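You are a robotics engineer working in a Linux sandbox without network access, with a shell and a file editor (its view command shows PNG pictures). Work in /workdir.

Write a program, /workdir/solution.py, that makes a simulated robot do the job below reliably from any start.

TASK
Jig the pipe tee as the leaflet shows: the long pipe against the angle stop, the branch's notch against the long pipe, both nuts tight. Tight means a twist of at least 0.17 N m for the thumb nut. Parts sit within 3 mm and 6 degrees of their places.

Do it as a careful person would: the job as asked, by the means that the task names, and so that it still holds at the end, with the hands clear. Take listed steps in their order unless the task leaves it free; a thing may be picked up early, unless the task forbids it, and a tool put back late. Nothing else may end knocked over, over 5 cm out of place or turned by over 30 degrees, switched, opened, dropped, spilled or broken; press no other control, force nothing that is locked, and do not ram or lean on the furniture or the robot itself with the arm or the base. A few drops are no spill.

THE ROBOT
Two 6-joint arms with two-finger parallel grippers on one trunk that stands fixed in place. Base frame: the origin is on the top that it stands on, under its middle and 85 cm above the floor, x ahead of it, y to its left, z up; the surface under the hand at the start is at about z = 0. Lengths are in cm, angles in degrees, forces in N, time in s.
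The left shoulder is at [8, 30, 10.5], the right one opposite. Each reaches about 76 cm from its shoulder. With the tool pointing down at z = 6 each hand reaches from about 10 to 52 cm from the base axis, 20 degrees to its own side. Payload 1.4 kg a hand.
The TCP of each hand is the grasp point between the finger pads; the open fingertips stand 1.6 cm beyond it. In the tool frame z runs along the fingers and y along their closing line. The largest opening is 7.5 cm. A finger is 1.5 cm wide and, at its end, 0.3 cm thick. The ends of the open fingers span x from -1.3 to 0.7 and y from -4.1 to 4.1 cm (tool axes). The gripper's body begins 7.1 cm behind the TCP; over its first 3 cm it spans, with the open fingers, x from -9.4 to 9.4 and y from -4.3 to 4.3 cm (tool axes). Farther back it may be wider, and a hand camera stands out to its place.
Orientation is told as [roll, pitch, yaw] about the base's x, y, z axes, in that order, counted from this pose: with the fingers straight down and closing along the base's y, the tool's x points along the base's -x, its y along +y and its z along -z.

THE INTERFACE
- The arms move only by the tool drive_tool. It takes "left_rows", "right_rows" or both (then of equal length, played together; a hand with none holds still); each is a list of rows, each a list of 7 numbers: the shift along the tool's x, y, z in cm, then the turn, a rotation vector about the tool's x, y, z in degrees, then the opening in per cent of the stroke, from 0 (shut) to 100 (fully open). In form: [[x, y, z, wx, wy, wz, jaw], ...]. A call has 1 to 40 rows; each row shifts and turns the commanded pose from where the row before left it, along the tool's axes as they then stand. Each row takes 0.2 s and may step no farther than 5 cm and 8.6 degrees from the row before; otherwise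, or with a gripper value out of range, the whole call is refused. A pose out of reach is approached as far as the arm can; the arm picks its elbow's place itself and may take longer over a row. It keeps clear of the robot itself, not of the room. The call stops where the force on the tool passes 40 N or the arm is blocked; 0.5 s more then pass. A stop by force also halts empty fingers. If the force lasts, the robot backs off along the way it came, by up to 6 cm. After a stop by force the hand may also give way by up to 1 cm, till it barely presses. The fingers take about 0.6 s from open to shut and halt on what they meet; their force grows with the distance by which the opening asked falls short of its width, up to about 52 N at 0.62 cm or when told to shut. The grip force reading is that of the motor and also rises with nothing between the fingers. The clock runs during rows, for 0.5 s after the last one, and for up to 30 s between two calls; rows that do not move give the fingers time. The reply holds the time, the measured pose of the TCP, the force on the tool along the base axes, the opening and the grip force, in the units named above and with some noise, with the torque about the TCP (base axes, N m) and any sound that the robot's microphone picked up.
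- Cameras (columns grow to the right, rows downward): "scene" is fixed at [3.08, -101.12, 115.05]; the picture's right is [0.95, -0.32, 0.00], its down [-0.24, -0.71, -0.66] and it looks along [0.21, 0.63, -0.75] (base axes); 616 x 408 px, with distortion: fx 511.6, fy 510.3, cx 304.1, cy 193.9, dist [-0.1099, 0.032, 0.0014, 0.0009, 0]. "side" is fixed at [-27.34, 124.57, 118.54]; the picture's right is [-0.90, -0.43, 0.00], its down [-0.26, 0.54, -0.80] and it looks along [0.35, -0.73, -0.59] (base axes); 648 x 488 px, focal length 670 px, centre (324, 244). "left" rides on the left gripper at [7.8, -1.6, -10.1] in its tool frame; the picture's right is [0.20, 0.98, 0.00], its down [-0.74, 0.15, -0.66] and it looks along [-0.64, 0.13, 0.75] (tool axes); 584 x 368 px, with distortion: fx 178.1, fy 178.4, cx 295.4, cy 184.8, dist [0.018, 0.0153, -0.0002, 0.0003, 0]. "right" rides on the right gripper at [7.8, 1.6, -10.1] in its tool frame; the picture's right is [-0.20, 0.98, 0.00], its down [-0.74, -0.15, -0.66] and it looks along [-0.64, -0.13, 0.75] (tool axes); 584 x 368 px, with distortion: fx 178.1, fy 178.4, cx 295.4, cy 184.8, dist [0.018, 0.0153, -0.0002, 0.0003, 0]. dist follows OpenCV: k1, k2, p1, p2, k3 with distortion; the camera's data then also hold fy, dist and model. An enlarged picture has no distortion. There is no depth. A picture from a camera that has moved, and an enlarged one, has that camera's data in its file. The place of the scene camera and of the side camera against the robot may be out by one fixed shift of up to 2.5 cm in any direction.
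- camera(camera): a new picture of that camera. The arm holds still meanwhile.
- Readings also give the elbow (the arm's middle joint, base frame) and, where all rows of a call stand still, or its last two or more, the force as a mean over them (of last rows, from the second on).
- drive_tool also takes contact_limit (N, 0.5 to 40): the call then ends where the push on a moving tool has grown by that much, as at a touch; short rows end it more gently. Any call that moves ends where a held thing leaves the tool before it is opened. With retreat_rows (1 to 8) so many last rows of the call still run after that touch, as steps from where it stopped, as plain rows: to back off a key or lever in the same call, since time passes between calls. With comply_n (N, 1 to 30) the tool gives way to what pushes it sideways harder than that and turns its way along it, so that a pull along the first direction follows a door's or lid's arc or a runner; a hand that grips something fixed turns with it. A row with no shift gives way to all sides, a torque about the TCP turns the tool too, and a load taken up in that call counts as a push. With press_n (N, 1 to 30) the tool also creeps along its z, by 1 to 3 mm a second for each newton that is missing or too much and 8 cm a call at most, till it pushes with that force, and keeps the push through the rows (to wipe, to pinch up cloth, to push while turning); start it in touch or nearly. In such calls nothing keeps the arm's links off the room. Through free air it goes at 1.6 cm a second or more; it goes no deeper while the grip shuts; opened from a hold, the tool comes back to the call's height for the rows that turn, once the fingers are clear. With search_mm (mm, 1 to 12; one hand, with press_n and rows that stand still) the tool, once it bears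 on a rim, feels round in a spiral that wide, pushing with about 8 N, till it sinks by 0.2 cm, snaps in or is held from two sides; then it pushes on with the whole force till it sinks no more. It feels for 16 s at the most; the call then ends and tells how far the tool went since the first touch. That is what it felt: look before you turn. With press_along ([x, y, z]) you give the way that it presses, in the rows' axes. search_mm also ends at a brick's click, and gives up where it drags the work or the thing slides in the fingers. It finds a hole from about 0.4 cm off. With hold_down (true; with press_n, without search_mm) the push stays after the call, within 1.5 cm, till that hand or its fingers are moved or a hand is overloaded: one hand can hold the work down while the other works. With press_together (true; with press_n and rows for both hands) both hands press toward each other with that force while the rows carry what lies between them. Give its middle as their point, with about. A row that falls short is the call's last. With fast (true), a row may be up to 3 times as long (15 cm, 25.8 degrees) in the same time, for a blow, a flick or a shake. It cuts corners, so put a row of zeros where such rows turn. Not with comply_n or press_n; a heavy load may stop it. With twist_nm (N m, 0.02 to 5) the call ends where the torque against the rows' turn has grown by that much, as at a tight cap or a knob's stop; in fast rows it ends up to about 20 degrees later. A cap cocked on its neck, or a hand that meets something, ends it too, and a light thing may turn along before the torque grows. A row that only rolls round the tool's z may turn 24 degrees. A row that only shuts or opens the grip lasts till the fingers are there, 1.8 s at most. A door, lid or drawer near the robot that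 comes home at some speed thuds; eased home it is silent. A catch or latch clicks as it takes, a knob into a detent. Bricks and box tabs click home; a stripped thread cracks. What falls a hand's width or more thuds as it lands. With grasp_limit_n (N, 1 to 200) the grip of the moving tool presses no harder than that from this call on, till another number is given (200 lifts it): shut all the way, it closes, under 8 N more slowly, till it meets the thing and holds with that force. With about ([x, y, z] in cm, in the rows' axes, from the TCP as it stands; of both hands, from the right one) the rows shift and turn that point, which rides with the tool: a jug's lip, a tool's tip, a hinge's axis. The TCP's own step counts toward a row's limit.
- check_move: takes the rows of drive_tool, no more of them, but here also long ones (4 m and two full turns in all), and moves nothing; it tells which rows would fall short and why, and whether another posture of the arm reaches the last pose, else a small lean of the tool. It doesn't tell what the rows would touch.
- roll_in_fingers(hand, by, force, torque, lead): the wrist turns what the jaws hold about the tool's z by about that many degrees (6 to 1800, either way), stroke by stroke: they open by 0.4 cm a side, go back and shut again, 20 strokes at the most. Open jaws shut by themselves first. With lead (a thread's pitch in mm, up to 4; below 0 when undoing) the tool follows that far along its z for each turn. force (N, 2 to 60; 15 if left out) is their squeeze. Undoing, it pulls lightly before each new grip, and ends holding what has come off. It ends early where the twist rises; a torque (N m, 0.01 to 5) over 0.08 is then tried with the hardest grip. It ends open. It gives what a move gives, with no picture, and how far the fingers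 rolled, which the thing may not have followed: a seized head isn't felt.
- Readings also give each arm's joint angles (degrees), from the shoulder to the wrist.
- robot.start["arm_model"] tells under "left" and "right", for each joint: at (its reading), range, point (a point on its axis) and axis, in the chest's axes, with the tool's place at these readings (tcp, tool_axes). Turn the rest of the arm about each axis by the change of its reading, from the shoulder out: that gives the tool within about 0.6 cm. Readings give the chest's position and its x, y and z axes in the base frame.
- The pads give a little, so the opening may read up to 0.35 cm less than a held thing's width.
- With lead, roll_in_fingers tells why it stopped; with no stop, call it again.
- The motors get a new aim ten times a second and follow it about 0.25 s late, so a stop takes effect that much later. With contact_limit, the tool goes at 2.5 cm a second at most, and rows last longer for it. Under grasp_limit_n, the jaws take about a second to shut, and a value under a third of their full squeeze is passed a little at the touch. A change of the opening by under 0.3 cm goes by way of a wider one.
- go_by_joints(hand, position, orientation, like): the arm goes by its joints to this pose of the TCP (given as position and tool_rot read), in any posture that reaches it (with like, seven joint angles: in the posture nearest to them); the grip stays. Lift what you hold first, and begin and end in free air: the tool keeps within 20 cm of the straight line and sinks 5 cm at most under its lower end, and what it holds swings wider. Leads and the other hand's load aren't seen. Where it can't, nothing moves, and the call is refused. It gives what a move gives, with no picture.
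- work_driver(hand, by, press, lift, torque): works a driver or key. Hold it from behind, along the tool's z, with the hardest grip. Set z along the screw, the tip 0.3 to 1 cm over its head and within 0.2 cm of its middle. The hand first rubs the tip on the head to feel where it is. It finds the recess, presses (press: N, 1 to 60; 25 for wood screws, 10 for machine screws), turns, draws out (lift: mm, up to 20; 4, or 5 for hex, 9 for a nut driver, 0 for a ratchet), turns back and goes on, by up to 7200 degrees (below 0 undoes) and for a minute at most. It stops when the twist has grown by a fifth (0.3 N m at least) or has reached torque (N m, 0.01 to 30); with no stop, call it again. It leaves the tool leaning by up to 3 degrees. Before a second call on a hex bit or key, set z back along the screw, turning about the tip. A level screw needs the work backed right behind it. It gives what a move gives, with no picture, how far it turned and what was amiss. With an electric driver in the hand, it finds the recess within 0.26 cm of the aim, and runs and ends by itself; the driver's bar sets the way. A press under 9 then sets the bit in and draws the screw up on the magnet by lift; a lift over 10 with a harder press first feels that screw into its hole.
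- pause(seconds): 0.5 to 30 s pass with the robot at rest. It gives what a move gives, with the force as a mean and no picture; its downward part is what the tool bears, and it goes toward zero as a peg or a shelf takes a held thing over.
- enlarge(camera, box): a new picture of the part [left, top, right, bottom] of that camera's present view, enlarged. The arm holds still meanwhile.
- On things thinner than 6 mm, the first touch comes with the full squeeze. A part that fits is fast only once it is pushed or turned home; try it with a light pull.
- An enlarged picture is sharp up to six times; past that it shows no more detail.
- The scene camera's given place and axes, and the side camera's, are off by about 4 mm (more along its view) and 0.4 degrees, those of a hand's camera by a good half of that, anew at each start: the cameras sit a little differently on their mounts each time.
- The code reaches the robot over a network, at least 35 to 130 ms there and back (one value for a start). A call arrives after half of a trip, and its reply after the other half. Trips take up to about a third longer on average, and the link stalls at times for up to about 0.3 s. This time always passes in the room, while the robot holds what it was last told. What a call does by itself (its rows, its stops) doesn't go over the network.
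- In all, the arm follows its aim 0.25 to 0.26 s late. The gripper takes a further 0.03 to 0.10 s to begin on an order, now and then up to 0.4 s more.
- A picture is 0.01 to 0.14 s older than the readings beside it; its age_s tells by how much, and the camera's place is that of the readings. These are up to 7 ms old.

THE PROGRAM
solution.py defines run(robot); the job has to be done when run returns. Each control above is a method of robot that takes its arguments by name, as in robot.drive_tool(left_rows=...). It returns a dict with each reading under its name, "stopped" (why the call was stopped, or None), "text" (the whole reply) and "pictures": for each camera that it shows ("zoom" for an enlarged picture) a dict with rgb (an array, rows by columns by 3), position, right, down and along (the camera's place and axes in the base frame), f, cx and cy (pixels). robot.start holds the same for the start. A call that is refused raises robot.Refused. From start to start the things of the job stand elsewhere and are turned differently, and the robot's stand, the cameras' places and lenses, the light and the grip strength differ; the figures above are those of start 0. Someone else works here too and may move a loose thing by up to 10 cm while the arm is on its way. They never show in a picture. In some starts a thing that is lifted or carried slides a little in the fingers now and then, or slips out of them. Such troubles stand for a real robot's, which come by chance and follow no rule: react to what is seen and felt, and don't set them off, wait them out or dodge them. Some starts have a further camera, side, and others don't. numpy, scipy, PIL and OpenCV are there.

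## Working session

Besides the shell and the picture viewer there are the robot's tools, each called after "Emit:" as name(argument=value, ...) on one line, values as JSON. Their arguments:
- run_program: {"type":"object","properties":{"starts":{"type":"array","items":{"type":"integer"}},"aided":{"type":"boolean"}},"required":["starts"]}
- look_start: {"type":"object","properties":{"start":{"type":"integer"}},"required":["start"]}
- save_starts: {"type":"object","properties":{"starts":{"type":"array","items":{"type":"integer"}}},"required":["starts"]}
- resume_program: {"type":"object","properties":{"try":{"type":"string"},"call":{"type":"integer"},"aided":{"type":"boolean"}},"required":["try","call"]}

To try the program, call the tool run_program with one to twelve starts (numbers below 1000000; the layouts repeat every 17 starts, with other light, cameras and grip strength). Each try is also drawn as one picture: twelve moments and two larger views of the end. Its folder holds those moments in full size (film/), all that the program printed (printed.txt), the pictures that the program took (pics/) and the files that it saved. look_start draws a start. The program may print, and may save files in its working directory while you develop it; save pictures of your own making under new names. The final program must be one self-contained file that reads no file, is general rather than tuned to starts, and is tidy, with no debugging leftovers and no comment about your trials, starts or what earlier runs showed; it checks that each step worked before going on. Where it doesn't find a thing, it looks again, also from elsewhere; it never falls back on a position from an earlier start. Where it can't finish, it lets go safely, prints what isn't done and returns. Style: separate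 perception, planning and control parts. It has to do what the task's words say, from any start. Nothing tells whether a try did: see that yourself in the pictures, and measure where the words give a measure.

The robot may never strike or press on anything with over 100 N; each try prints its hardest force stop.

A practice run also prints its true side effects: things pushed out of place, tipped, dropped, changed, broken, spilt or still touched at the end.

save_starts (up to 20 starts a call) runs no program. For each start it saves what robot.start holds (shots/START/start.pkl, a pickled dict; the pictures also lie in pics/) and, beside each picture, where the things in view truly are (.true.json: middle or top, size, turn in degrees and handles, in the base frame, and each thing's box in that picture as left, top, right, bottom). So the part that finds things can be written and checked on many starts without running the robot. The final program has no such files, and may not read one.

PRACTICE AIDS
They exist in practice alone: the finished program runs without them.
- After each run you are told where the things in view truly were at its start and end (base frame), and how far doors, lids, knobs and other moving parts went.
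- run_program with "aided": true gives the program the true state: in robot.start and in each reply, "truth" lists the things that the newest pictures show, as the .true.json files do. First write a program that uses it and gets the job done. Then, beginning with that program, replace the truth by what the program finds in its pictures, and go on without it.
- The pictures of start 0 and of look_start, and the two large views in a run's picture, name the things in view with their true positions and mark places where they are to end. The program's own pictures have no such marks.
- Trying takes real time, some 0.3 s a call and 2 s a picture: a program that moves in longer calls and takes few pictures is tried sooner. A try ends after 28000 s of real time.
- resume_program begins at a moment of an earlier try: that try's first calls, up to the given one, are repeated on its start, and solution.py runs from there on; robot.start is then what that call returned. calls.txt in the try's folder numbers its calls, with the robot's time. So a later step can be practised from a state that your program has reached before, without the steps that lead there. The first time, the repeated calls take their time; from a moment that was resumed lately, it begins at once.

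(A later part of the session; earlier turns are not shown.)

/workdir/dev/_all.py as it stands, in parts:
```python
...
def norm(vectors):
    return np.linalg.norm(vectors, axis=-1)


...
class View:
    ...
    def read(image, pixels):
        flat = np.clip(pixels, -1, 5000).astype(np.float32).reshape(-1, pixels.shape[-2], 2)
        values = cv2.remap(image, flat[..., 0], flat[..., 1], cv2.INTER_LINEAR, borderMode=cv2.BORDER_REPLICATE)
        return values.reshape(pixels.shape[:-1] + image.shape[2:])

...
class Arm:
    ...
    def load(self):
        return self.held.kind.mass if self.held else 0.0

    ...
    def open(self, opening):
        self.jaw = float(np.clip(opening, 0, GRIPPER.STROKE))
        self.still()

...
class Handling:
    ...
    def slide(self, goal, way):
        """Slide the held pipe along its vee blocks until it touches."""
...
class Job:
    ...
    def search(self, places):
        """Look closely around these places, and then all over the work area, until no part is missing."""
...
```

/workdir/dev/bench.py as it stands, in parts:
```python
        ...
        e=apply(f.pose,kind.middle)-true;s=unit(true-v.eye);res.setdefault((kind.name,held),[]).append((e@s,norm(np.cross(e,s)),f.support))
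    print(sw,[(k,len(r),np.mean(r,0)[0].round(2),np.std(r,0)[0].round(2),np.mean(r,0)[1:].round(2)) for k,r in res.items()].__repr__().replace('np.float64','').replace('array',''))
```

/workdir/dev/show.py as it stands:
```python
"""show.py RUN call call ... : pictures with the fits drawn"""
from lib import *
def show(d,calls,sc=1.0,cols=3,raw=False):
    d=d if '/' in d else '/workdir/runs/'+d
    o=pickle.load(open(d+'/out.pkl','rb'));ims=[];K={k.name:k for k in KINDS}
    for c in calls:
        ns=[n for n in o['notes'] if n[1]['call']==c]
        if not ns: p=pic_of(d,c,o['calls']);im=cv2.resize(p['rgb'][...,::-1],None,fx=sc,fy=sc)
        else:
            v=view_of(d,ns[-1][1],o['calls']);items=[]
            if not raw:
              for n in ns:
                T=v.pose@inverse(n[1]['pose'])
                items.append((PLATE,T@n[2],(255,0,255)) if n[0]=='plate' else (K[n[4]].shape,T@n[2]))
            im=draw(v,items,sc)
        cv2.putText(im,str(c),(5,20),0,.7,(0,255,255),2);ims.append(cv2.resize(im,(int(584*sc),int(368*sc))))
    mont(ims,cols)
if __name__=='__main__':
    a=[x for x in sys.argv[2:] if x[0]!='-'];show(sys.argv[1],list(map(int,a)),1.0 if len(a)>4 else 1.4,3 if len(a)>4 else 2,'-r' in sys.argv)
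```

```bash
cd /workdir; sed -n 57,66p runs/027_start83/log.txt | sed 's/np.float64//g; s/array//g; s/  */ /g' | cut -c1-420; grep "guess thumb" runs/027_start83/log.txt | awk '$8>0.3' | cut -c1-120; python dev/show.py 027_start83 66 68 70 72 791 793 -r;  ls runs/027_start83/pics | sed -n 30,60p | tr '\n' ' '
```

```text
[99 208s 481r] parts [('angl', ([17.5, 27.9, 4.4])), ('vee ', ([35.8, 27.7, 3. ])), ('vee ', ([29.8, 27.8, 3. ])), ('vee ', ([23.8, 27.9, 3. ])), ('lock', ([25.2, 8.9, 2.7])), ('lock', ([32.6, 8.1, 2.8])), ('brid', ([ 19.8, -52.5, 1.3])), ('thum', ([23.4, 20.5, 2.8])), ('long', ([ 31.6, -35.7, 3.3])), ('bran', ([ 37. , -45.4, 3.3]))]
[107 222s 511r] guess thumb nut 0.42467866269938503 0.21 [ 34.05 -42.7 2.98]
[107 222s 511r] guess thumb nut 0.3971516826632675 0.07 [ 30.21 -38.24 4.19]
[107 222s 511r] guess thumb nut 0.378631233382556 0.16 [ 21.1 -50.38 3.58]
[107 222s 512r] guess thumb nut 0.36503092119237424 0.0 [ 18.67 -51.08 1.36]
[107 222s 512r] parts [('angl', ([17.5, 27.9, 4.4])), ('vee ', ([35.8, 27.7, 3. ])), ('vee ', ([29.8, 27.8, 3. ])), ('vee ', ([23.8, 27.9, 3. ])), ('lock', ([25.2, 8.9, 2.7])), ('lock', ([32.6, 8.1, 2.8])), ('brid', ([ 19.8, -52.5, 1.3])), ('thum', ([23.4, 20.5, 2.8])), ('long', ([ 31.6, -35.7, 3.3])), ('bran', ([ 37. , -45.4, 3.3]))]
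[115 234s 537r] guess thumb nut 0.2915724388351989 0.0 [ 21.7 -50.66 2.93]
[115 234s 537r] guess thumb nut 0.2521805723388007 0.02 [ 16.57 -54.56 0.47]
[115 234s 538r] guess thumb nut 0.24073643404202857 0.13 [ 19.77 -51.16 5.23]
[115 234s 538r] guess thumb nut 0.23530994510468511 0.43 [ 47.72 -41.29 -0.54]
[64 124s 314r] guess thumb nut 0.5228111456869731 0.4 [17.28 21.01  2.86]
[64 124s 318r] guess thumb nut 0.36999483896943286 0.44 [23.38 20.47  2.85]
[72 159s 375r] guess thumb nut 0.35227400912634466 0.38 [17.21 20.99  2.95]
[72 159s 376r] guess thumb nut 0.2054773790073382 0.4 [14.35 25.5   2.67]
[115 234s 538r] guess thumb nut 0.23530994510468511 0.43 [ 47.72 -41.29  -0.54]
[575 1070s 2051r] guess thumb nut 0.2634946484188993 0.31 [ 47.78 -41.34  -0.51]
[736 1347s 2453r] guess thumb nut 0.24221086360185526 0.32 [ 17.1  -35.46   3.92]
[787 1452s 2597r] guess thumb nut 0.5470198414539444 0.52 [17.25 20.94  2.79]
032_left.png 039_zoom.json 039_zoom.png 041_zoom.json 041_zoom.png 044_zoom.json 044_zoom.png 046_zoom.json 046_zoom.png 049_zoom.json 049_zoom.png 051_zoom.json 051_zoom.png 053_right.json 053_right.png 056_right.json 056_right.png 058_right.json 058_right.png 061_zoom.json 061_zoom.png 063_zoom.json 063_zoom.png 066_right.json 066_right.png 068_zoom.json 068_zoom.png 075_zoom.json 075_zoom.png 077_zoom.json 077_zoom.png 
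```

View /workdir/dev/a.png

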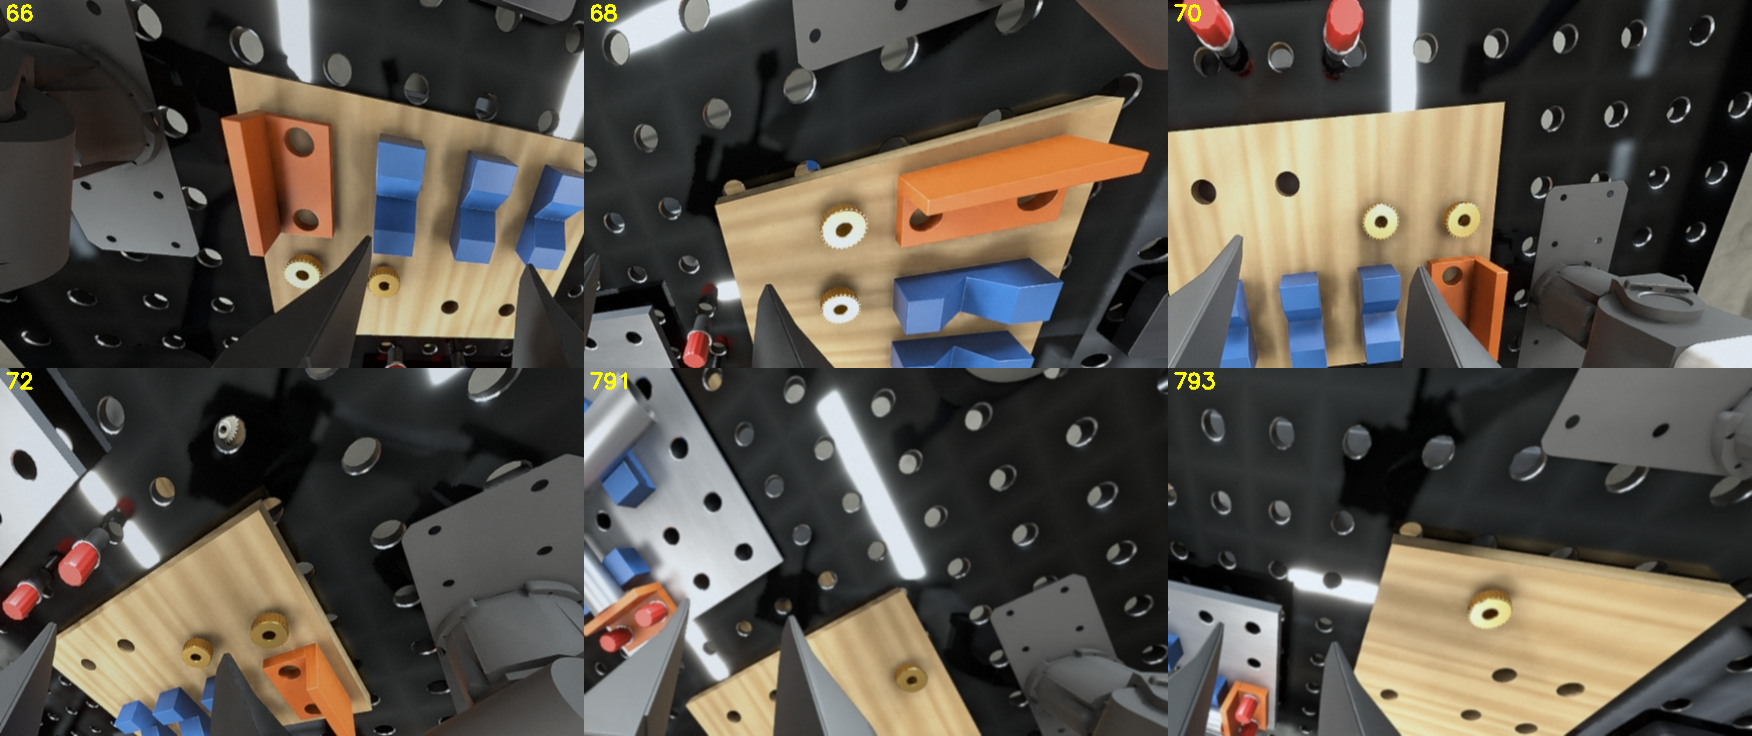

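```bash
cd /workdir; W=170 dev/lt 027_start83 1492 1511 "STATE\|^ err"; grep -c "does not come" runs/02[5-7]*/log.txt | grep -v ":0"; for d in runs/027_*; do python - $d <<'E'
import sys,re
n=0;L=open(sys.argv[1]+'/log.txt').read().split('\n');runs=[];k=0
for l in L:
    if '] hover' in l: k+=1
    elif k and ('] feel' in l or 'trouble' in l): runs.append(k);k=0
print(sys.argv[1],runs)
E
done
```

```text
[801 1493s] plate left sup 0.75 n 140 [0.13 0.11 -0. ] [-0.16 -0.43 0.03]
[801 1493s] 0.82 thumb nut sup 0.82 n 137 [23.82 0.42 5.5 ] d [0.01 0.01 -0.02] [0. 0.09 0. ]
 err [-0.17 0.03 0.3 ] true [-7.4 10.1 3. ] yaw 104.0 tilt 0
[801 1493s] hover [-0.03 0.13 -1.7 -0.02 -0.22 0.21]
[802 1495s] alight [-0. -0.02 0.06 0.22 -0. 0.01]
[803 1495s] plate left sup 0.50 n 117 [0.55 -0.12 -0.03] [1.41 4.3 0.55]
[803 1495s] 0.77 thumb nut sup 0.81 n 136 [24.1 0.56 3.65] d [0.02 -0.01 -0.01] [0.05 0.08 -0. ]
 err [0.22 0.08 0.25] true [-7.5 10.2 1.2] yaw 104.0 tilt 0
[803 1495s] hover [-0.31 -0.01 0.15 0.04 -0.28 -0.07]
[804 1497s] alight [-0.03 -0.02 -0.13 -0.24 0.23 0.23]
[805 1497s] plate left sup 0.72 n 117 [-0.31 0.01 0.03] [-0.3 -0.3 -0.07]
[805 1497s] 0.80 thumb nut sup 0.82 n 134 [23.52 0.58 3.98] d [0.01 0.02 -0.02] [0.06 0.07 0. ]
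 err [-0.17 -0.02 0.28] true [-7.7 10.3 1.5] yaw 104.0 tilt 1
[805 1497s] hover [0.27 -0.03 -0.18 -0.17 0.31 0.3 ]
[806 1499s] alight [-0.1 -0.09 0.06 -0.08 0.26 -0.3 ]
[807 1500s] alight [-0.06 -0.08 0.1 -0.14 -0.05 -0.3 ]
[808 1502s] alight [-0.05 0. -0. -0.09 0.04 -0.3 ]
[809 1502s] plate left sup 0.50 n 119 [0.51 -0.15 -0. ] [1.51 4.25 0.42]
[809 1502s] 0.79 thumb nut sup 0.83 n 134 [24.13 0.52 3.71] d [0.01 -0.01 -0.01] [0.03 0.05 0. ]
 err [0.24 0.03 0.21] true [-7.5 10.2 1.3] yaw 104.0 tilt 1
[809 1502s] hover [-0.34 0.03 0.09 -0.26 -0.22 -0.29]
[810 1504s] alight [-0.1 -0.03 0. -0.04 -0.23 0.01]
[811 1505s] alight [0.08 -0.03 -0.05 0.16 0.12 0.22]
[812 1507s] alight [0.2 -0.1 0.06 0.11 0.03 0.31]
[813 1508s] alight [-0.14 0.1 -0.15 0.11 0.03 -0.19]
[814 1508s] plate left sup 0.73 n 121 [-0.45 -0.03 0.09] [-0.32 -0.55 -0.33]
[814 1508s] 0.80 thumb nut sup 0.82 n 134 [23.52 0.41 4.03] d [0. 0.01 -0.02] [0.05 0.04 -0. ]
 err [-0.07 0.01 0.23] true [-7.8 10.1 1.6] yaw 104.0 tilt 1
[814 1508s] hover [0.27 0.15 -0.23 0.24 0.16 -0. ]
[815 1510s] alight [-0.03 -0.06 0.1 0. -0.06 -0.21]
[815 1510s] trouble the thumb nut does not come to its place
runs/027_start83/log.txt:1
runs/027_start70 [2, 2, 2, 2, 4, 4, 2, 2, 2, 3, 2, 2]
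runs/027_start72 [2, 3, 2, 2, 4, 3, 2, 3, 2, 3, 3, 2, 2]
runs/027_start75 [3, 3, 2, 2, 2, 2, 2, 2, 2, 3, 2, 3]
runs/027_start77 [2, 2, 2, 2, 2, 3, 2, 2, 4, 3, 2, 4, 2]
runs/027_start79 [2, 2, 3, 2, 2, 2, 2, 2, 3, 2, 2, 2]
runs/027_start81 [3, 2, 2, 3, 2]
runs/027_start82 [2, 2, 2, 2, 3, 3, 2, 3, 2, 2, 2, 2]
runs/027_start83 [3, 2, 2, 2, 2, 2, 2, 2, 2, 2, 2, 2, 5, 2, 2]
runs/027_start85 [3, 2, 2, 2, 2, 2, 2, 2, 2, 2, 2, 2]
```

```bash
cd /workdir; python - <<'E'
import re,glob,numpy as np
np.set_printoptions(precision=2,suppress=True,linewidth=170)
rows=[]
for f in glob.glob('runs/02[67]_*/log.txt'):
    t=open(f).read()
    if 'STATE stock' not in t: continue
    for l in t.split('STATE stock')[1].split('\n'):
        m=re.search(r'plate (\w+) sup (\S+) n (\d+) \[(.*?)\] \[(.*?)\]',l)
        if m:
            a=np.array(m[4].split(),float);b=np.array(m[5].split(),float);rows.append((float(m[2]),int(m[3]),np.hypot(*a[:2]),abs(a[2]),np.hypot(*b[:2]),abs(b[2]),f[5:16],l[:12]))
R=np.array([r[:6] for r in rows]);print(len(R));print(np.percentile(R,[1,5,50,95,99,100],axis=0))
for r in rows:
    if r[4]>1.6 and r[1]>=40 and r[0]>=.45: print(np.array(r[:6]),r[6:])
E
```

```text
773
[[  0.54  34.44   0.01   0.     0.02   0.  ]
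 [  0.78  51.6    0.02   0.     0.06   0.01]
 [  0.9  144.     0.09   0.04   0.31   0.12]
 [  0.95 262.4    0.29   0.15   1.11   0.42]
 [  0.97 294.84   0.56   0.24   2.29   0.79]
 [  0.98 386.     6.64   0.6    4.53   3.26]]
[ 0.92 78.    0.61  0.26  1.85  0.02] ('026_start76', '[236 430s 74')
[ 0.92 77.    0.3   0.23  2.2   0.01] ('026_start76', '[239 434s 75')
[ 0.93 75.    0.33  0.2   2.05  0.35] ('026_start76', '[241 436s 75')
[  0.5  117.     0.56   0.03   4.53   0.55] ('027_start83', '[803 1495s 2')
[  0.5  119.     0.53   0.     4.51   0.42] ('027_start83', '[809 1502s 2')
[  0.77 109.     0.32   0.6    2.7    0.24] ('027_start83', '[819 1524s 2')
[  0.74 103.     0.28   0.47   2.84   0.57] ('027_start83', '[821 1526s 2')
[  0.8  191.     2.49   0.43   1.72   3.26] ('026_start80', '[313 553s 94')
[  0.55 115.     0.19   0.15   2.22   0.32] ('027_start72', '[521 982s 20')
[  0.56 144.     0.2    0.     2.75   0.27] ('027_start72', '[527 988s 20')
[ 0.73 58.    0.41  0.22  2.46  0.76] ('026_start67', '[389 698s 12')
[ 0.91 76.    0.4   0.01  2.47  0.2 ] ('026_start69', '[451 841s 13')
[ 0.92 72.    0.32  0.01  1.79  0.08] ('026_start69', '[455 846s 13')
```

```bash
cd /workdir; for d in runs/02[67]_*; do grep -q "study branch" $d/log.txt && { echo -n "$d: "; grep "study branch" $d/log.txt | python -c "
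import sys,re,numpy as np
o=[]
for l in sys.stdin:
    m=re.search(r'sup (\S+) .*axis \[(.*?)\] x \[(.*?)\]',l);a=np.array(m[2].split(),float);x=np.array(m[3].split(),float);s=np.cross([0,0,1],a)
    o.append('%.0f(%s)'%((np.degrees(np.arctan2(x@s,x[2]))+90)%180-90,m[1]))
print(*o)"; }; done; python - <<'E'
import pickle
d=pickle.load(open('/workdir/runs/027_start83/out.pkl','rb'))
for t in d['calls'][388][2].get('truth',[]) or d['calls'][389][2]['truth']:
    if 'branch' in t['name']: print(t)
E
```

```text
runs/026_start65: 3(0.62) -8(0.55) -1(0.68)
runs/026_start67: 2(0.74) 3(0.67) -5(0.66)
runs/026_start69: 5(0.69) -2(0.70)
runs/026_start73: 3(0.64) -1(0.67) -3(0.67)
runs/026_start74: 2(0.76) -4(0.65)
runs/026_start76: 3(0.58) 1(0.63)
runs/027_start70: 3(0.70) -16(0.66) 2(0.67) 16(0.69) 6(0.67) 6(0.64)
runs/027_start72: 3(0.67) 2(0.67) 6(0.65)
runs/027_start75: 3(0.63) -1(0.65) -5(0.65)
runs/027_start77: 3(0.65) -1(0.64) -4(0.70)
runs/027_start79: 2(0.69) -29(0.66) -6(0.63) -5(0.62)
runs/027_start82: 3(0.60) -2(0.66) -5(0.65)
runs/027_start83: 2(0.67) 10(0.66) 5(0.68) 6(0.67)
runs/027_start85: 2(0.65) 3(0.66) 6(0.66)
{'name': 'notched branch pipe', 'centre': [30.7, -9.0, 6.6], 'size': [3.4, 3.4, 11.8], 'yaw': -90.0, 'tilt': 90, 'foot_top_z': [4.8, 8.4]}
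```

```bash
cd /workdir; python - <<'E'
import pickle,glob
for f in sorted(glob.glob('/workdir/runs/02[67]_*/out.pkl')):
    d=pickle.load(open(f,'rb'));o=[]
    for c in d['calls']:
        for t in c[2].get('truth',[]) or []:
            if 'branch' in t['name']:
                v=(t['centre'][2],*t.get('foot_top_z',[0,0]))
                if not o or o[-1]!=v: o.append(v)
    print(f[14:25],[ (z,round(b-a,1)) for z,a,b in o][:1],[ (z,a,b) for z,a,b in o][-5:])
E
cat shots/2/pics/000_scene.true.json | python -c "
import json,sys
t=json.load(sys.stdin)
for x in (t if isinstance(t,list) else t['things']):
    if 'pipe' in x['name']: print(x)"
```

```text
026_start65 [(3.3, 3.5)] [(6.6, 4.8, 8.3), (6.6, 4.8, 8.4), (6.7, 4.9, 8.5), (6.8, 4.9, 8.7), (6.6, 4.9, 8.3)]
026_start67 [(3.3, 3.5)] [(6.6, 4.8, 8.4), (6.7, 4.8, 8.6), (6.6, 4.8, 8.5), (6.6, 4.8, 8.4), (6.6, 4.7, 8.4)]
026_start68 [(3.3, 3.5)] [(3.3, 1.5, 5.0)]
026_start69 [(3.3, 3.5)] [(7.6, 5.8, 9.4), (6.6, 4.8, 8.4), (6.6, 4.9, 8.3), (6.6, 4.8, 8.3), (6.6, 4.8, 8.4)]
026_start73 [(3.3, 3.6)] [(6.6, 4.9, 8.3), (6.6, 4.8, 8.3), (6.6, 4.9, 8.3), (6.6, 4.8, 8.3), (6.6, 4.8, 8.4)]
026_start74 [(3.3, 3.5)] [(6.7, 4.9, 8.6), (6.7, 4.9, 8.5), (6.7, 4.9, 8.6), (6.6, 4.8, 8.4), (6.6, 4.7, 8.4)]
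026_start76 [(3.3, 3.5)] [(6.7, 4.8, 8.6), (6.7, 4.9, 8.5), (6.8, 4.9, 8.7), (6.9, 4.9, 8.9), (6.6, 4.9, 8.3)]
026_start80 [(3.3, 3.5)] [(3.3, 1.5, 5.0), (3.3, 1.5, 5.1)]
027_start70 [(3.3, 3.5)] [(6.6, 4.8, 8.4), (6.6, 4.9, 8.3), (6.6, 4.8, 8.3), (6.6, 4.8, 8.4), (6.6, 4.7, 8.4)]
027_start72 [(3.3, 3.5)] [(6.7, 4.9, 8.6), (6.6, 4.9, 8.4), (6.6, 4.9, 8.3), (6.6, 4.8, 8.3), (6.6, 4.8, 8.4)]
027_start75 [(3.3, 3.5)] [(6.6, 4.9, 8.3), (6.7, 4.9, 8.5), (6.6, 4.9, 8.3), (6.6, 4.8, 8.3), (6.6, 4.8, 8.4)]
027_start77 [(3.3, 3.5)] [(6.8, 4.9, 8.7), (6.6, 4.9, 8.4), (6.6, 4.9, 8.3), (6.6, 4.8, 8.3), (6.6, 4.8, 8.4)]
027_start79 [(3.3, 3.5)] [(6.6, 4.7, 8.4), (6.6, 4.7, 8.5), (6.7, 4.8, 8.6), (6.6, 4.7, 8.5), (6.6, 4.7, 8.4)]
027_start81 [(3.3, 3.5)] [(3.3, 1.5, 5.0)]
027_start82 [(3.3, 3.5)] [(6.6, 4.8, 8.4), (6.6, 4.9, 8.3), (6.6, 4.8, 8.3), (6.6, 4.8, 8.4), (6.6, 4.7, 8.4)]
027_start83 [(3.3, 3.5)] [(6.6, 4.7, 8.6), (6.6, 4.9, 8.3), (6.7, 4.9, 8.5), (6.6, 4.8, 8.4), (6.6, 4.7, 8.4)]
027_start85 [(3.3, 3.5)] [(6.7, 4.9, 8.5), (6.8, 4.9, 8.6), (6.7, 4.9, 8.5), (6.6, 4.8, 8.4), (6.6, 4.7, 8.4)]
{'name': 'long pipe', 'centre': [27.2, -25.0, 3.3], 'size': [3.4, 3.4, 24.5], 'yaw': -80.0, 'tilt': 90, 'foot_top_z': [1.5, 5.0], 'box': [347, 158, 398, 173]}
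{'name': 'notched branch pipe', 'centre': [34.6, -33.4, 3.3], 'size': [3.4, 3.4, 11.8], 'yaw': -80.0, 'tilt': 90, 'foot_top_z': [1.5, 5.0], 'box': [339, 144, 369, 155]}
{'name': 'pipe board', 'centre': [28.1, -30.0, 1.2], 'size': [20.0, 26.0, 2.3], 'yaw': -80.0, 'tilt': 0, 'foot_top_z': [0.0, 2.3], 'box': [338, 144, 401, 182]}
```

```bash
cd /workdir; python - <<'E'
import pickle,glob,re
for r in ('027_start82','027_start85','027_start72','027_start77','027_start75','026_start67'):
    d=pickle.load(open(f'/workdir/runs/{r}/out.pkl','rb'));o=[];last=None
    ev=[(int(m[1]),m[2][:22]) for m in re.finditer(r'\[(\d+) .*?\] (step .*|put.*|slide.*)',open(f'/workdir/runs/{r}/log.txt').read())]
    print(r,[(n,e.replace('step setting the','').replace('step ','')[:9]) for n,e in ev if n>=[n for n,e in ev if 'slide' in e][-1]])
    for i,c in enumerate(d['calls']):
        for t in c[2].get('truth',[]) or []:
            if 'branch' in t['name'] and t['centre'][2]==6.6:
                v=(t['centre'][0],*t.get('foot_top_z',[0,0]))
                if v!=last: o.append((i+1,round(c[2].get('time_s',0)),v));last=v
    print('   ',o[-9:])
E
```

```text
027_start82 [(276, 'slide -0.'), (286, 'put [ 0.0'), (286, ' bridg'), (311, 'put [-0.2'), (312, ' bridg'), (336, 'put [ 0. '), (336, ' first'), (372, 'put [-0.0'), (428, ' secon'), (493, 'put [ 0.0'), (552, 'tightenin'), (576, 'tightenin'), (596, 'checking '), (602, ' branc')]
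    [(271, 462, (29.1, 4.8, 8.3)), (272, 463, (29.0, 4.7, 8.5)), (274, 466, (30.3, 4.8, 8.4)), (275, 467, (30.7, 4.9, 8.3)), (276, 469, (30.6, 4.9, 8.3)), (391, 657, (30.6, 4.8, 8.3)), (483, 852, (30.6, 4.8, 8.4)), (589, 1122, (30.6, 4.7, 8.4))]
027_start85 [(300, 'slide -0.'), (310, 'put [ 0.0'), (310, ' bridg'), (333, 'put [ 0.0'), (333, ' first'), (367, 'put [-0.0'), (412, ' secon'), (457, 'put [ 0.0'), (500, 'tightenin'), (520, 'tightenin'), (532, 'checking '), (538, ' branc')]
    [(296, 542, (29.2, 4.8, 8.4)), (302, 550, (30.7, 4.8, 8.4)), (477, 939, (30.7, 4.7, 8.4)), (489, 990, (30.6, 4.7, 8.4))]
027_start72 [(326, 'slide -0.'), (336, 'put [-0.0'), (336, ' bridg'), (367, 'put [ 0.0'), (367, ' first'), (451, 'put [-0.0'), (500, ' secon'), (527, 'put [ 0.1'), (527, ' secon'), (579, 'put [ 0.0'), (622, 'tightenin'), (643, 'tightenin'), (655, 'checking '), (661, ' branc')]
    [(322, 554, (29.1, 4.7, 8.5)), (323, 556, (29.1, 4.7, 8.6)), (327, 561, (30.7, 4.9, 8.4)), (328, 562, (30.7, 4.9, 8.3)), (442, 740, (30.7, 4.8, 8.3)), (587, 1090, (30.7, 4.8, 8.4)), (611, 1190, (30.6, 4.8, 8.4))]
027_start77 [(312, 'slide -0.'), (322, 'put [-0.0'), (322, ' bridg'), (348, 'put [-0.0'), (348, ' bridg'), (374, 'put [-0.0'), (374, ' first'), (397, ' first'), (436, 'put [ 0.0'), (482, ' secon'), (527, 'put [-0. '), (589, 'tightenin'), (612, 'tightenin'), (629, 'checking '), (638, ' branc')]
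    [(308, 511, (29.2, 4.8, 8.4)), (309, 512, (29.2, 4.7, 8.5)), (313, 517, (30.7, 4.9, 8.4)), (314, 518, (30.7, 4.9, 8.3)), (467, 813, (30.7, 4.8, 8.3)), (570, 1060, (30.7, 4.8, 8.4)), (607, 1167, (30.6, 4.8, 8.4))]
027_start75 [(308, 'slide -0.'), (319, 'put [-0.0'), (319, ' bridg'), (350, 'put [ 0.0'), (350, ' first'), (386, 'put [ 0.0'), (441, ' secon'), (492, 'put [ 0.0'), (545, 'tightenin'), (574, 'tightenin'), (593, 'checking '), (599, ' branc')]
    [(304, 516, (29.3, 4.8, 8.3)), (305, 517, (29.3, 4.8, 8.4)), (307, 520, (30.7, 4.9, 8.3)), (421, 739, (30.7, 4.8, 8.3)), (533, 995, (30.7, 4.8, 8.4)), (568, 1104, (30.6, 4.8, 8.4))]
026_start67 [(253, 'slide -0.'), (263, 'put [-0.0'), (263, ' bridg'), (283, 'put [-0.0'), (283, ' bridg'), (303, 'put [ 0.0'), (303, ' first'), (333, 'put [-0.0'), (376, ' secon'), (406, 'put [ 0.0'), (449, 'tightenin'), (469, 'tightenin'), (481, 'checking '), (487, ' branc')]
    [(249, 412, (29.2, 4.4, 8.8)), (252, 416, (30.7, 4.8, 8.4)), (254, 418, (30.7, 4.8, 8.5)), (255, 419, (30.7, 4.8, 8.4)), (422, 771, (30.6, 4.8, 8.4)), (431, 805, (30.6, 4.7, 8.4))]
```

```bash
cd /workdir; ls runs/00[0-3]*/pics | head -60; ls -la dev/*.png pics | head -20; grep -l "zoom" -r runs/00[0-2]*/calls.txt
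```

```text
runs/002_start7/pics:
000_left.json
000_left.png
000_right.json
000_right.png
000_scene.json
000_scene.png
000_side.json
000_side.png
001_zoom.json
001_zoom.png

runs/003_start7/pics:
000_left.json
000_left.png
000_right.json
000_right.png
000_scene.json
000_scene.png
000_side.json
000_side.png
001_zoom.json
001_zoom.png
002_zoom.json
002_zoom.png
003_zoom.json
003_zoom.png
004_zoom.json
004_zoom.png
005_zoom.json
005_zoom.png
006_zoom.json
006_zoom.png
007_zoom.json
007_zoom.png
008_zoom.json
008_zoom.png
-rw-r--r-- 1 agent agent 1713603 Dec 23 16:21 dev/a.png
-rw-r--r-- 1 agent agent 2013808 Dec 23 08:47 dev/b.png
-rw-r--r-- 1 agent agent 2631388 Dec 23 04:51 dev/sc0.png
-rw-r--r-- 1 agent agent 2679074 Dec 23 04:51 dev/sc1.png
-rw-r--r-- 1 agent agent 2174591 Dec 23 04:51 dev/sc2.png

pics:
total 8
drwxr-xr-x 2 agent agent 4096 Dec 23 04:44 .
drwxr-xr-x 9 agent agent 4096 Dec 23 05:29 ..
```

View /workdir/runs/002_start7/pics/001_zoom.png

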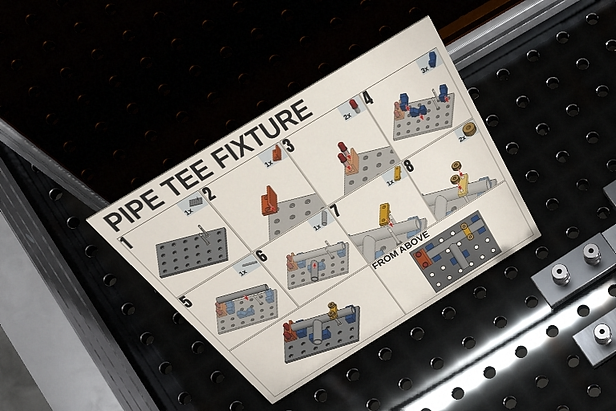

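```bash
cd /workdir; ls runs | head -20; for d in runs/00[1-6]*; do echo $d $(ls $d/pics | grep -c png); done; cat runs/003_start7/calls.txt | cut -c1-150 | head -20
```

```text
002_start7
003_start7
004_start14
005_start14
006_start14
007_start2
007_start6
007_start8
008_start17
008_start18
008_start19
008_start20
008_start21
008_start22
008_start23
008_start24
008_start25
009_start1
009_start26
009_start27
runs/002_start7 5
runs/003_start7 12
runs/004_start14 5
runs/005_start14 54
runs/006_start14 32
1 0.1 s enlarge
2 0.2 s enlarge
3 0.2 s enlarge
4 0.3 s enlarge
5 0.4 s enlarge
6 0.5 s enlarge
7 0.6 s enlarge
8 0.7 s enlarge
```

```bash
cd /workdir; python - <<'E'
import re,glob,pickle,numpy as np,collections
np.set_printoptions(precision=2,suppress=True,linewidth=190)
res=collections.defaultdict(list)
Y0={0:-9,1:6,2:1,3:-9,4:-9,5:21,6:-4,7:11,8:-9,9:1,10:31,11:-9,12:-9,13:1,14:6,15:-9,16:41}
for d in sorted(glob.glob('runs/02[4-7]_*')):
    try: o=pickle.load(open(d+'/out.pkl','rb'))
    except Exception: continue
    n=int(d.split('start')[1]);P=o['plate'];T=np.eye(4);T[:3,3]=(32.5,Y0[n%17],3);T=T@np.linalg.inv(P)
    tr=collections.defaultdict(set)
    for c in o['calls']:
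        for t in c[2].get('truth') or []:
            if 'centre' in t: tr[t['name'].replace('notched ','')].add(tuple(t['centre']))
    for m in re.finditer(r'guess ([a-z ]+) (\S+) (\S+) \[(.*?)\]',open(d+'/log.txt').read()):
        p=(T@np.r_[np.array(m[4].split(),float),1])[:3];c=np.array(list(tr[m[1]]))
        if len(c): res[m[1],bool(np.linalg.norm(c-p,axis=1).min()<1.5)].append((float(m[3]),float(m[2]),p[2]))
for k in sorted(res):
    a=np.array(res[k]);a=a[np.argsort(a[:,0])]
    print(k,len(a),' '.join('%.2f/%.2f'%tuple(x[:2])+('s' if x[2]<0.3 else '') for x in (a[:12] if k[1] else a[::-1][:12])))
E
cat runs/02[67]_*/log.txt | grep "stopped:" | sed 's/.*stopped: //; s/[0-9.]\+/N/g' | cut -c1-150 | sort | uniq -c
```

```text
('angle stop', True) 25 0.63/0.64 0.66/0.69 0.67/0.68 0.67/0.67 0.67/0.68 0.67/0.69 0.68/0.67 0.69/0.72 0.70/0.56 0.71/0.67 0.71/0.69 0.71/0.65
('branch pipe', False) 14 0.46/0.64 0.45/0.42 0.38/0.41 0.36/0.61 0.32/0.41 0.30/0.60 0.29/0.62 0.28/0.40 0.26/0.45 0.22/0.27 0.21/0.29 0.16/0.42
('branch pipe', True) 27 0.49/0.60 0.57/0.61 0.58/0.61 0.60/0.67 0.61/0.64 0.62/0.54 0.63/0.67 0.63/0.60 0.63/0.63 0.64/0.58 0.64/0.59 0.64/0.59
('bridge clamp', False) 13 0.27/0.39 0.22/0.39 0.20/0.24 0.18/0.36 0.14/0.18 0.14/0.23 0.14/0.21s 0.13/0.21s 0.09/0.06 0.08/0.25 0.00/0.17 0.00/0.24
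('bridge clamp', True) 30 0.48/0.51 0.55/0.34 0.57/0.45 0.57/0.45 0.60/0.56 0.61/0.33 0.63/0.46 0.64/0.50 0.65/0.60 0.65/0.58 0.66/0.64 0.66/0.54
('locking pin', False) 7 0.19/0.26 0.19/0.15 0.18/0.08 0.15/0.11 0.15/0.08 0.00/0.30 0.00/0.18
('locking pin', True) 59 0.00/0.18 0.00/0.29 0.00/0.21 0.44/0.61 0.48/0.59 0.57/0.43 0.58/0.49 0.62/0.65 0.63/0.57 0.65/0.60 0.66/0.56 0.66/0.65
('long pipe', False) 175 0.57/0.45 0.56/0.40 0.47/0.56 0.41/0.58 0.40/0.35 0.40/0.41 0.40/0.30 0.38/0.28 0.37/0.41 0.37/0.63 0.37/0.33 0.36/0.27
('long pipe', True) 33 0.00/0.51 0.00/0.51 0.33/0.55 0.47/0.37 0.48/0.60 0.52/0.58 0.58/0.66 0.59/0.56 0.60/0.67 0.60/0.63 0.61/0.65 0.62/0.62
('thumb nut', False) 212 0.51/0.41s 0.43/0.24s 0.40/0.21 0.36/0.42 0.34/0.34 0.32/0.24 0.32/0.20 0.31/0.36s 0.31/0.26s 0.30/0.27s 0.30/0.24 0.30/0.26s
('thumb nut', True) 70 0.00/0.29 0.00/0.19 0.38/0.35 0.40/0.52 0.42/0.24 0.44/0.37 0.46/0.24 0.49/0.72 0.51/0.64 0.51/0.60 0.52/0.55 0.52/0.25
('vee block', False) 24 0.66/0.52 0.32/0.23 0.28/0.27 0.21/0.21 0.16/0.16 0.16/0.31 0.13/0.30 0.11/0.29 0.11/0.44 0.10/0.21 0.09/0.31 0.08/0.40
('vee block', True) 104 0.00/0.46 0.00/0.37 0.00/0.28 0.00/0.30 0.00/0.32 0.00/0.29 0.00/0.30 0.10/0.44 0.26/0.32 0.57/0.56 0.58/0.54 0.58/0.52
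     29 drive_tool stopped in row N (left hand): the force on the tool passed its limit at N N (the readings are from after the stop); the commanded pose is n
      4 drive_tool stopped in row N (left hand): the held thing left the tool; the commanded pose is now the measured one
     16 drive_tool stopped in row N (left hand): the torque grew by the amount asked; the commanded pose is now the measured one
      6 drive_tool stopped in row N (right hand): the force on the tool passed its limit at N N (the readings are from after the stop); the commanded pose is 
      5 drive_tool stopped in row N (right hand): the held thing left the tool; the commanded pose is now the measured one
     24 drive_tool stopped in row N (right hand): the torque grew by the amount asked; the commanded pose is now the measured one
```

```bash
cd /workdir; grep -B3 -A2 "right hand): the force on" runs/02[67]_*/log.txt | cut -c1-170 | head -50; cat dev/ed.py; cat dev/fake.py | head -30; cat dev/lib.py | head -50
```

```text
runs/026_start74/log.txt-        err [-0.16 -0.25  0.12] true [ 2.6 -4.   7.1] yaw -89.0 tilt 0
runs/026_start74/log.txt-[629 1175s 2058r] at grasp [-0.04  0.03 -0.04  0.36 -0.09  0.21]
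runs/026_start74/log.txt-[630 1176s 2061r] width 2.38 2.48
runs/026_start74/log.txt:[631 1178s 2067r]    stopped: drive_tool stopped in row 6 (right hand): the force on the tool passed its limit at 44 N (the readings are from aft
runs/026_start74/log.txt-[632 1178s 2069r] 0.55 free thumb nut sup 0.56 n 93 [33.67 -7.69  9.42] d [ 0.04  0.13 -0.11] [ 3.17 -2.06 -0.06]
runs/026_start74/log.txt-        err [ 0.01 -0.23  0.12] true [ 2.5 -4.   7.1] yaw -89.0 tilt 0
runs/026_start74/log.txt:[633 1180s 2073r]    stopped: drive_tool stopped in row 4 (right hand): the force on the tool passed its limit at 51 N (the readings are from aft
runs/026_start74/log.txt:[634 1181s 2078r]    stopped: drive_tool stopped in row 4 (right hand): the force on the tool passed its limit at 48 N (the readings are from aft
runs/026_start74/log.txt:[634 1181s 2078r] trouble the right hand did not get to its goal (stopped in row 4 (right hand): the force on the tool passed its limit at 48 N (
runs/026_start74/log.txt:[635 1182s 2083r]    stopped: drive_tool stopped in row 5 (right hand): the force on the tool passed its limit at 48 N (the readings are from aft
runs/026_start74/log.txt-[635 1182s 2083r] step setting the second thumb nut
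runs/026_start74/log.txt-[635 1182s 2108r] route thumb nut 5.1 [('r', 0.0, 0), ('r', 0.1, 0), ('r', 0.8, 0), ('r', 0.3, 0)]
runs/026_start74/log.txt:[636 1209s 2173r]    stopped: drive_tool stopped in row 3 (right hand): the force on the tool passed its limit at 49 N (the readings are from aft
runs/026_start74/log.txt:[637 1210s 2178r]    stopped: drive_tool stopped in row 3 (right hand): the force on the tool passed its limit at 46 N (the readings are from aft
runs/026_start74/log.txt-[637 1210s 2178r] trouble the thumb nut has slipped out of the fingers
runs/026_start74/log.txt-[647 1226s 2197r] guess thumb nut 0.24811288662239078 0.52 [34.52 -7.57 10.06]
def sub(f,a,b,c=1):
    f='/workdir/src/'+f;s=open(f).read();assert a in s,(f,a);open(f,'w').write(s.replace(a,b,c))
def between(f,a,b,new):
    f='/workdir/src/'+f;s=open(f).read();i=s.index(a);j=s.index(b,i+1) if b else len(s);open(f,'w').write(s[:i]+new+s[j:])
"""a kinematic stand-in for the robot, to catch plain bugs"""
import sys,os,pickle
sys.path[:0]=['/workdir/dev','/workdir']
from lib import *
class Fake:
    class Refused(Exception): pass
    def __init__(s,n):
        s.start=pickle.load(open(f'/workdir/shots/{n}/start.pkl','rb'));s.P={h:reading_pose(s.start,h) for h in HANDS};s.t=0;s.o={h:7.5 for h in HANDS}
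    def drive_tool(s,**k):
        r={'stopped':None}
        for h in HANDS:
            for row in k.get(h+'_rows',[]):
                assert norm(row[:3])<=5 and norm(row[3:6])<=8.6,row
                s.P[h]=s.P[h]@frame(rot(np.array(row[3:6])*DEG),row[:3]);s.t+=.2;s.o[h]=row[6]*.075
            r[h+'_position']=s.P[h][:3,3].tolist();r[h+'_tool_rot']=Rotation.from_matrix(s.P[h][:3,:3]@TOOL_DOWN).as_euler('xyz',degrees=True).tolist();r[h+'_opening']=s.o[h]
        s.t+=.6;r['time_s']=s.t;return r
    def camera(s,camera): return {'pictures':{camera:s.start['pictures'][camera]},'stopped':None}
    def enlarge(s,camera,box): return {'pictures':{'zoom':s.start['pictures'][camera]},'stopped':None}
if __name__=='__main__':
    os.makedirs('/tmp/fake',exist_ok=True);os.chdir('/tmp/fake');import solution;solution.run(Fake(int(sys.argv[1])));print(open('log.txt').read()[-2500:])
import sys,glob,pickle,json,time
sys.path[:0]=['/workdir/dev']
_src=''.join(open(f).read() for f in sorted(glob.glob('/workdir/src/[a-z]_*.py')))
open('/workdir/dev/_all.py','w').write(_src+'\ndef note(*a): pass\n')
from _all import *
np.set_printoptions(precision=2,suppress=True,linewidth=170)
def draw(view,items,sc=1.5,solids=(),img=None):
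    im=cv2.resize((view.rgb[...,::-1]*255).astype(np.uint8),None,fx=sc,fy=sc,interpolation=cv2.INTER_CUBIC) if img is None else img
    for it in items:
        shape,pose=it[:2];col=it[2] if len(it)>2 else (0,255,0)
        eye=apply(inverse(pose),view.eye);p=shape.samples(eye)[0];k=view.in_sight(apply(pose,p))
        for s in shape.screens: k[k]=~s.blocks(eye,p[k])
        for u in view.project(apply(pose,p[k]))[0]: cv2.circle(im,tuple(np.round(((u+.5)*sc-.5)*16).astype(int)),14,col,-1,cv2.LINE_AA,4)
    for s in solids:
        u,d=view.project(s.corners)
        if d.min()>.5: cv2.polylines(im,[cv2.convexHull(np.round(((u+.5)*sc-.5)*16).astype(np.int32))],True,(255,0,255),1,cv2.LINE_AA,4)
    return im
def mont(ims,cols,out='/workdir/dev/a.png'):
    H=max(i.shape[0] for i in ims);W=max(i.shape[1] for i in ims);t=[]
    for i in ims: c=np.zeros((H,W,3),np.uint8);c[:i.shape[0],:i.shape[1]]=i;t.append(c)
    while len(t)%cols:t.append(t[0]*0)
    cv2.imwrite(out,np.vstack([np.hstack(t[i:i+cols]) for i in range(0,len(t),cols)]))
def loadpic(path):
    d=json.load(open(path[:-4]+'.json'));d['rgb']=cv2.imread(path)[...,::-1].copy();return d
import os
def run_dir(s): return sorted(glob.glob(f'/workdir/runs/*_start{s}'))[-1]
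def pic_of(d,call,calls):
    """picture taken by the call-th call (1-based)"""
    n=sum(1 for c in calls[:call] if c[0] in('camera','enlarge'))
    fs=sorted(f for f in glob.glob(d+'/pics/*.png') if not os.path.basename(f).startswith('000'))
    return loadpic(fs[n-1])
def view_of(d,meta,calls): return View(pic_of(d,meta['call'],calls),meta['pose'],[Solid(c).at(meta['pose']) for c in meta['riders']])
```

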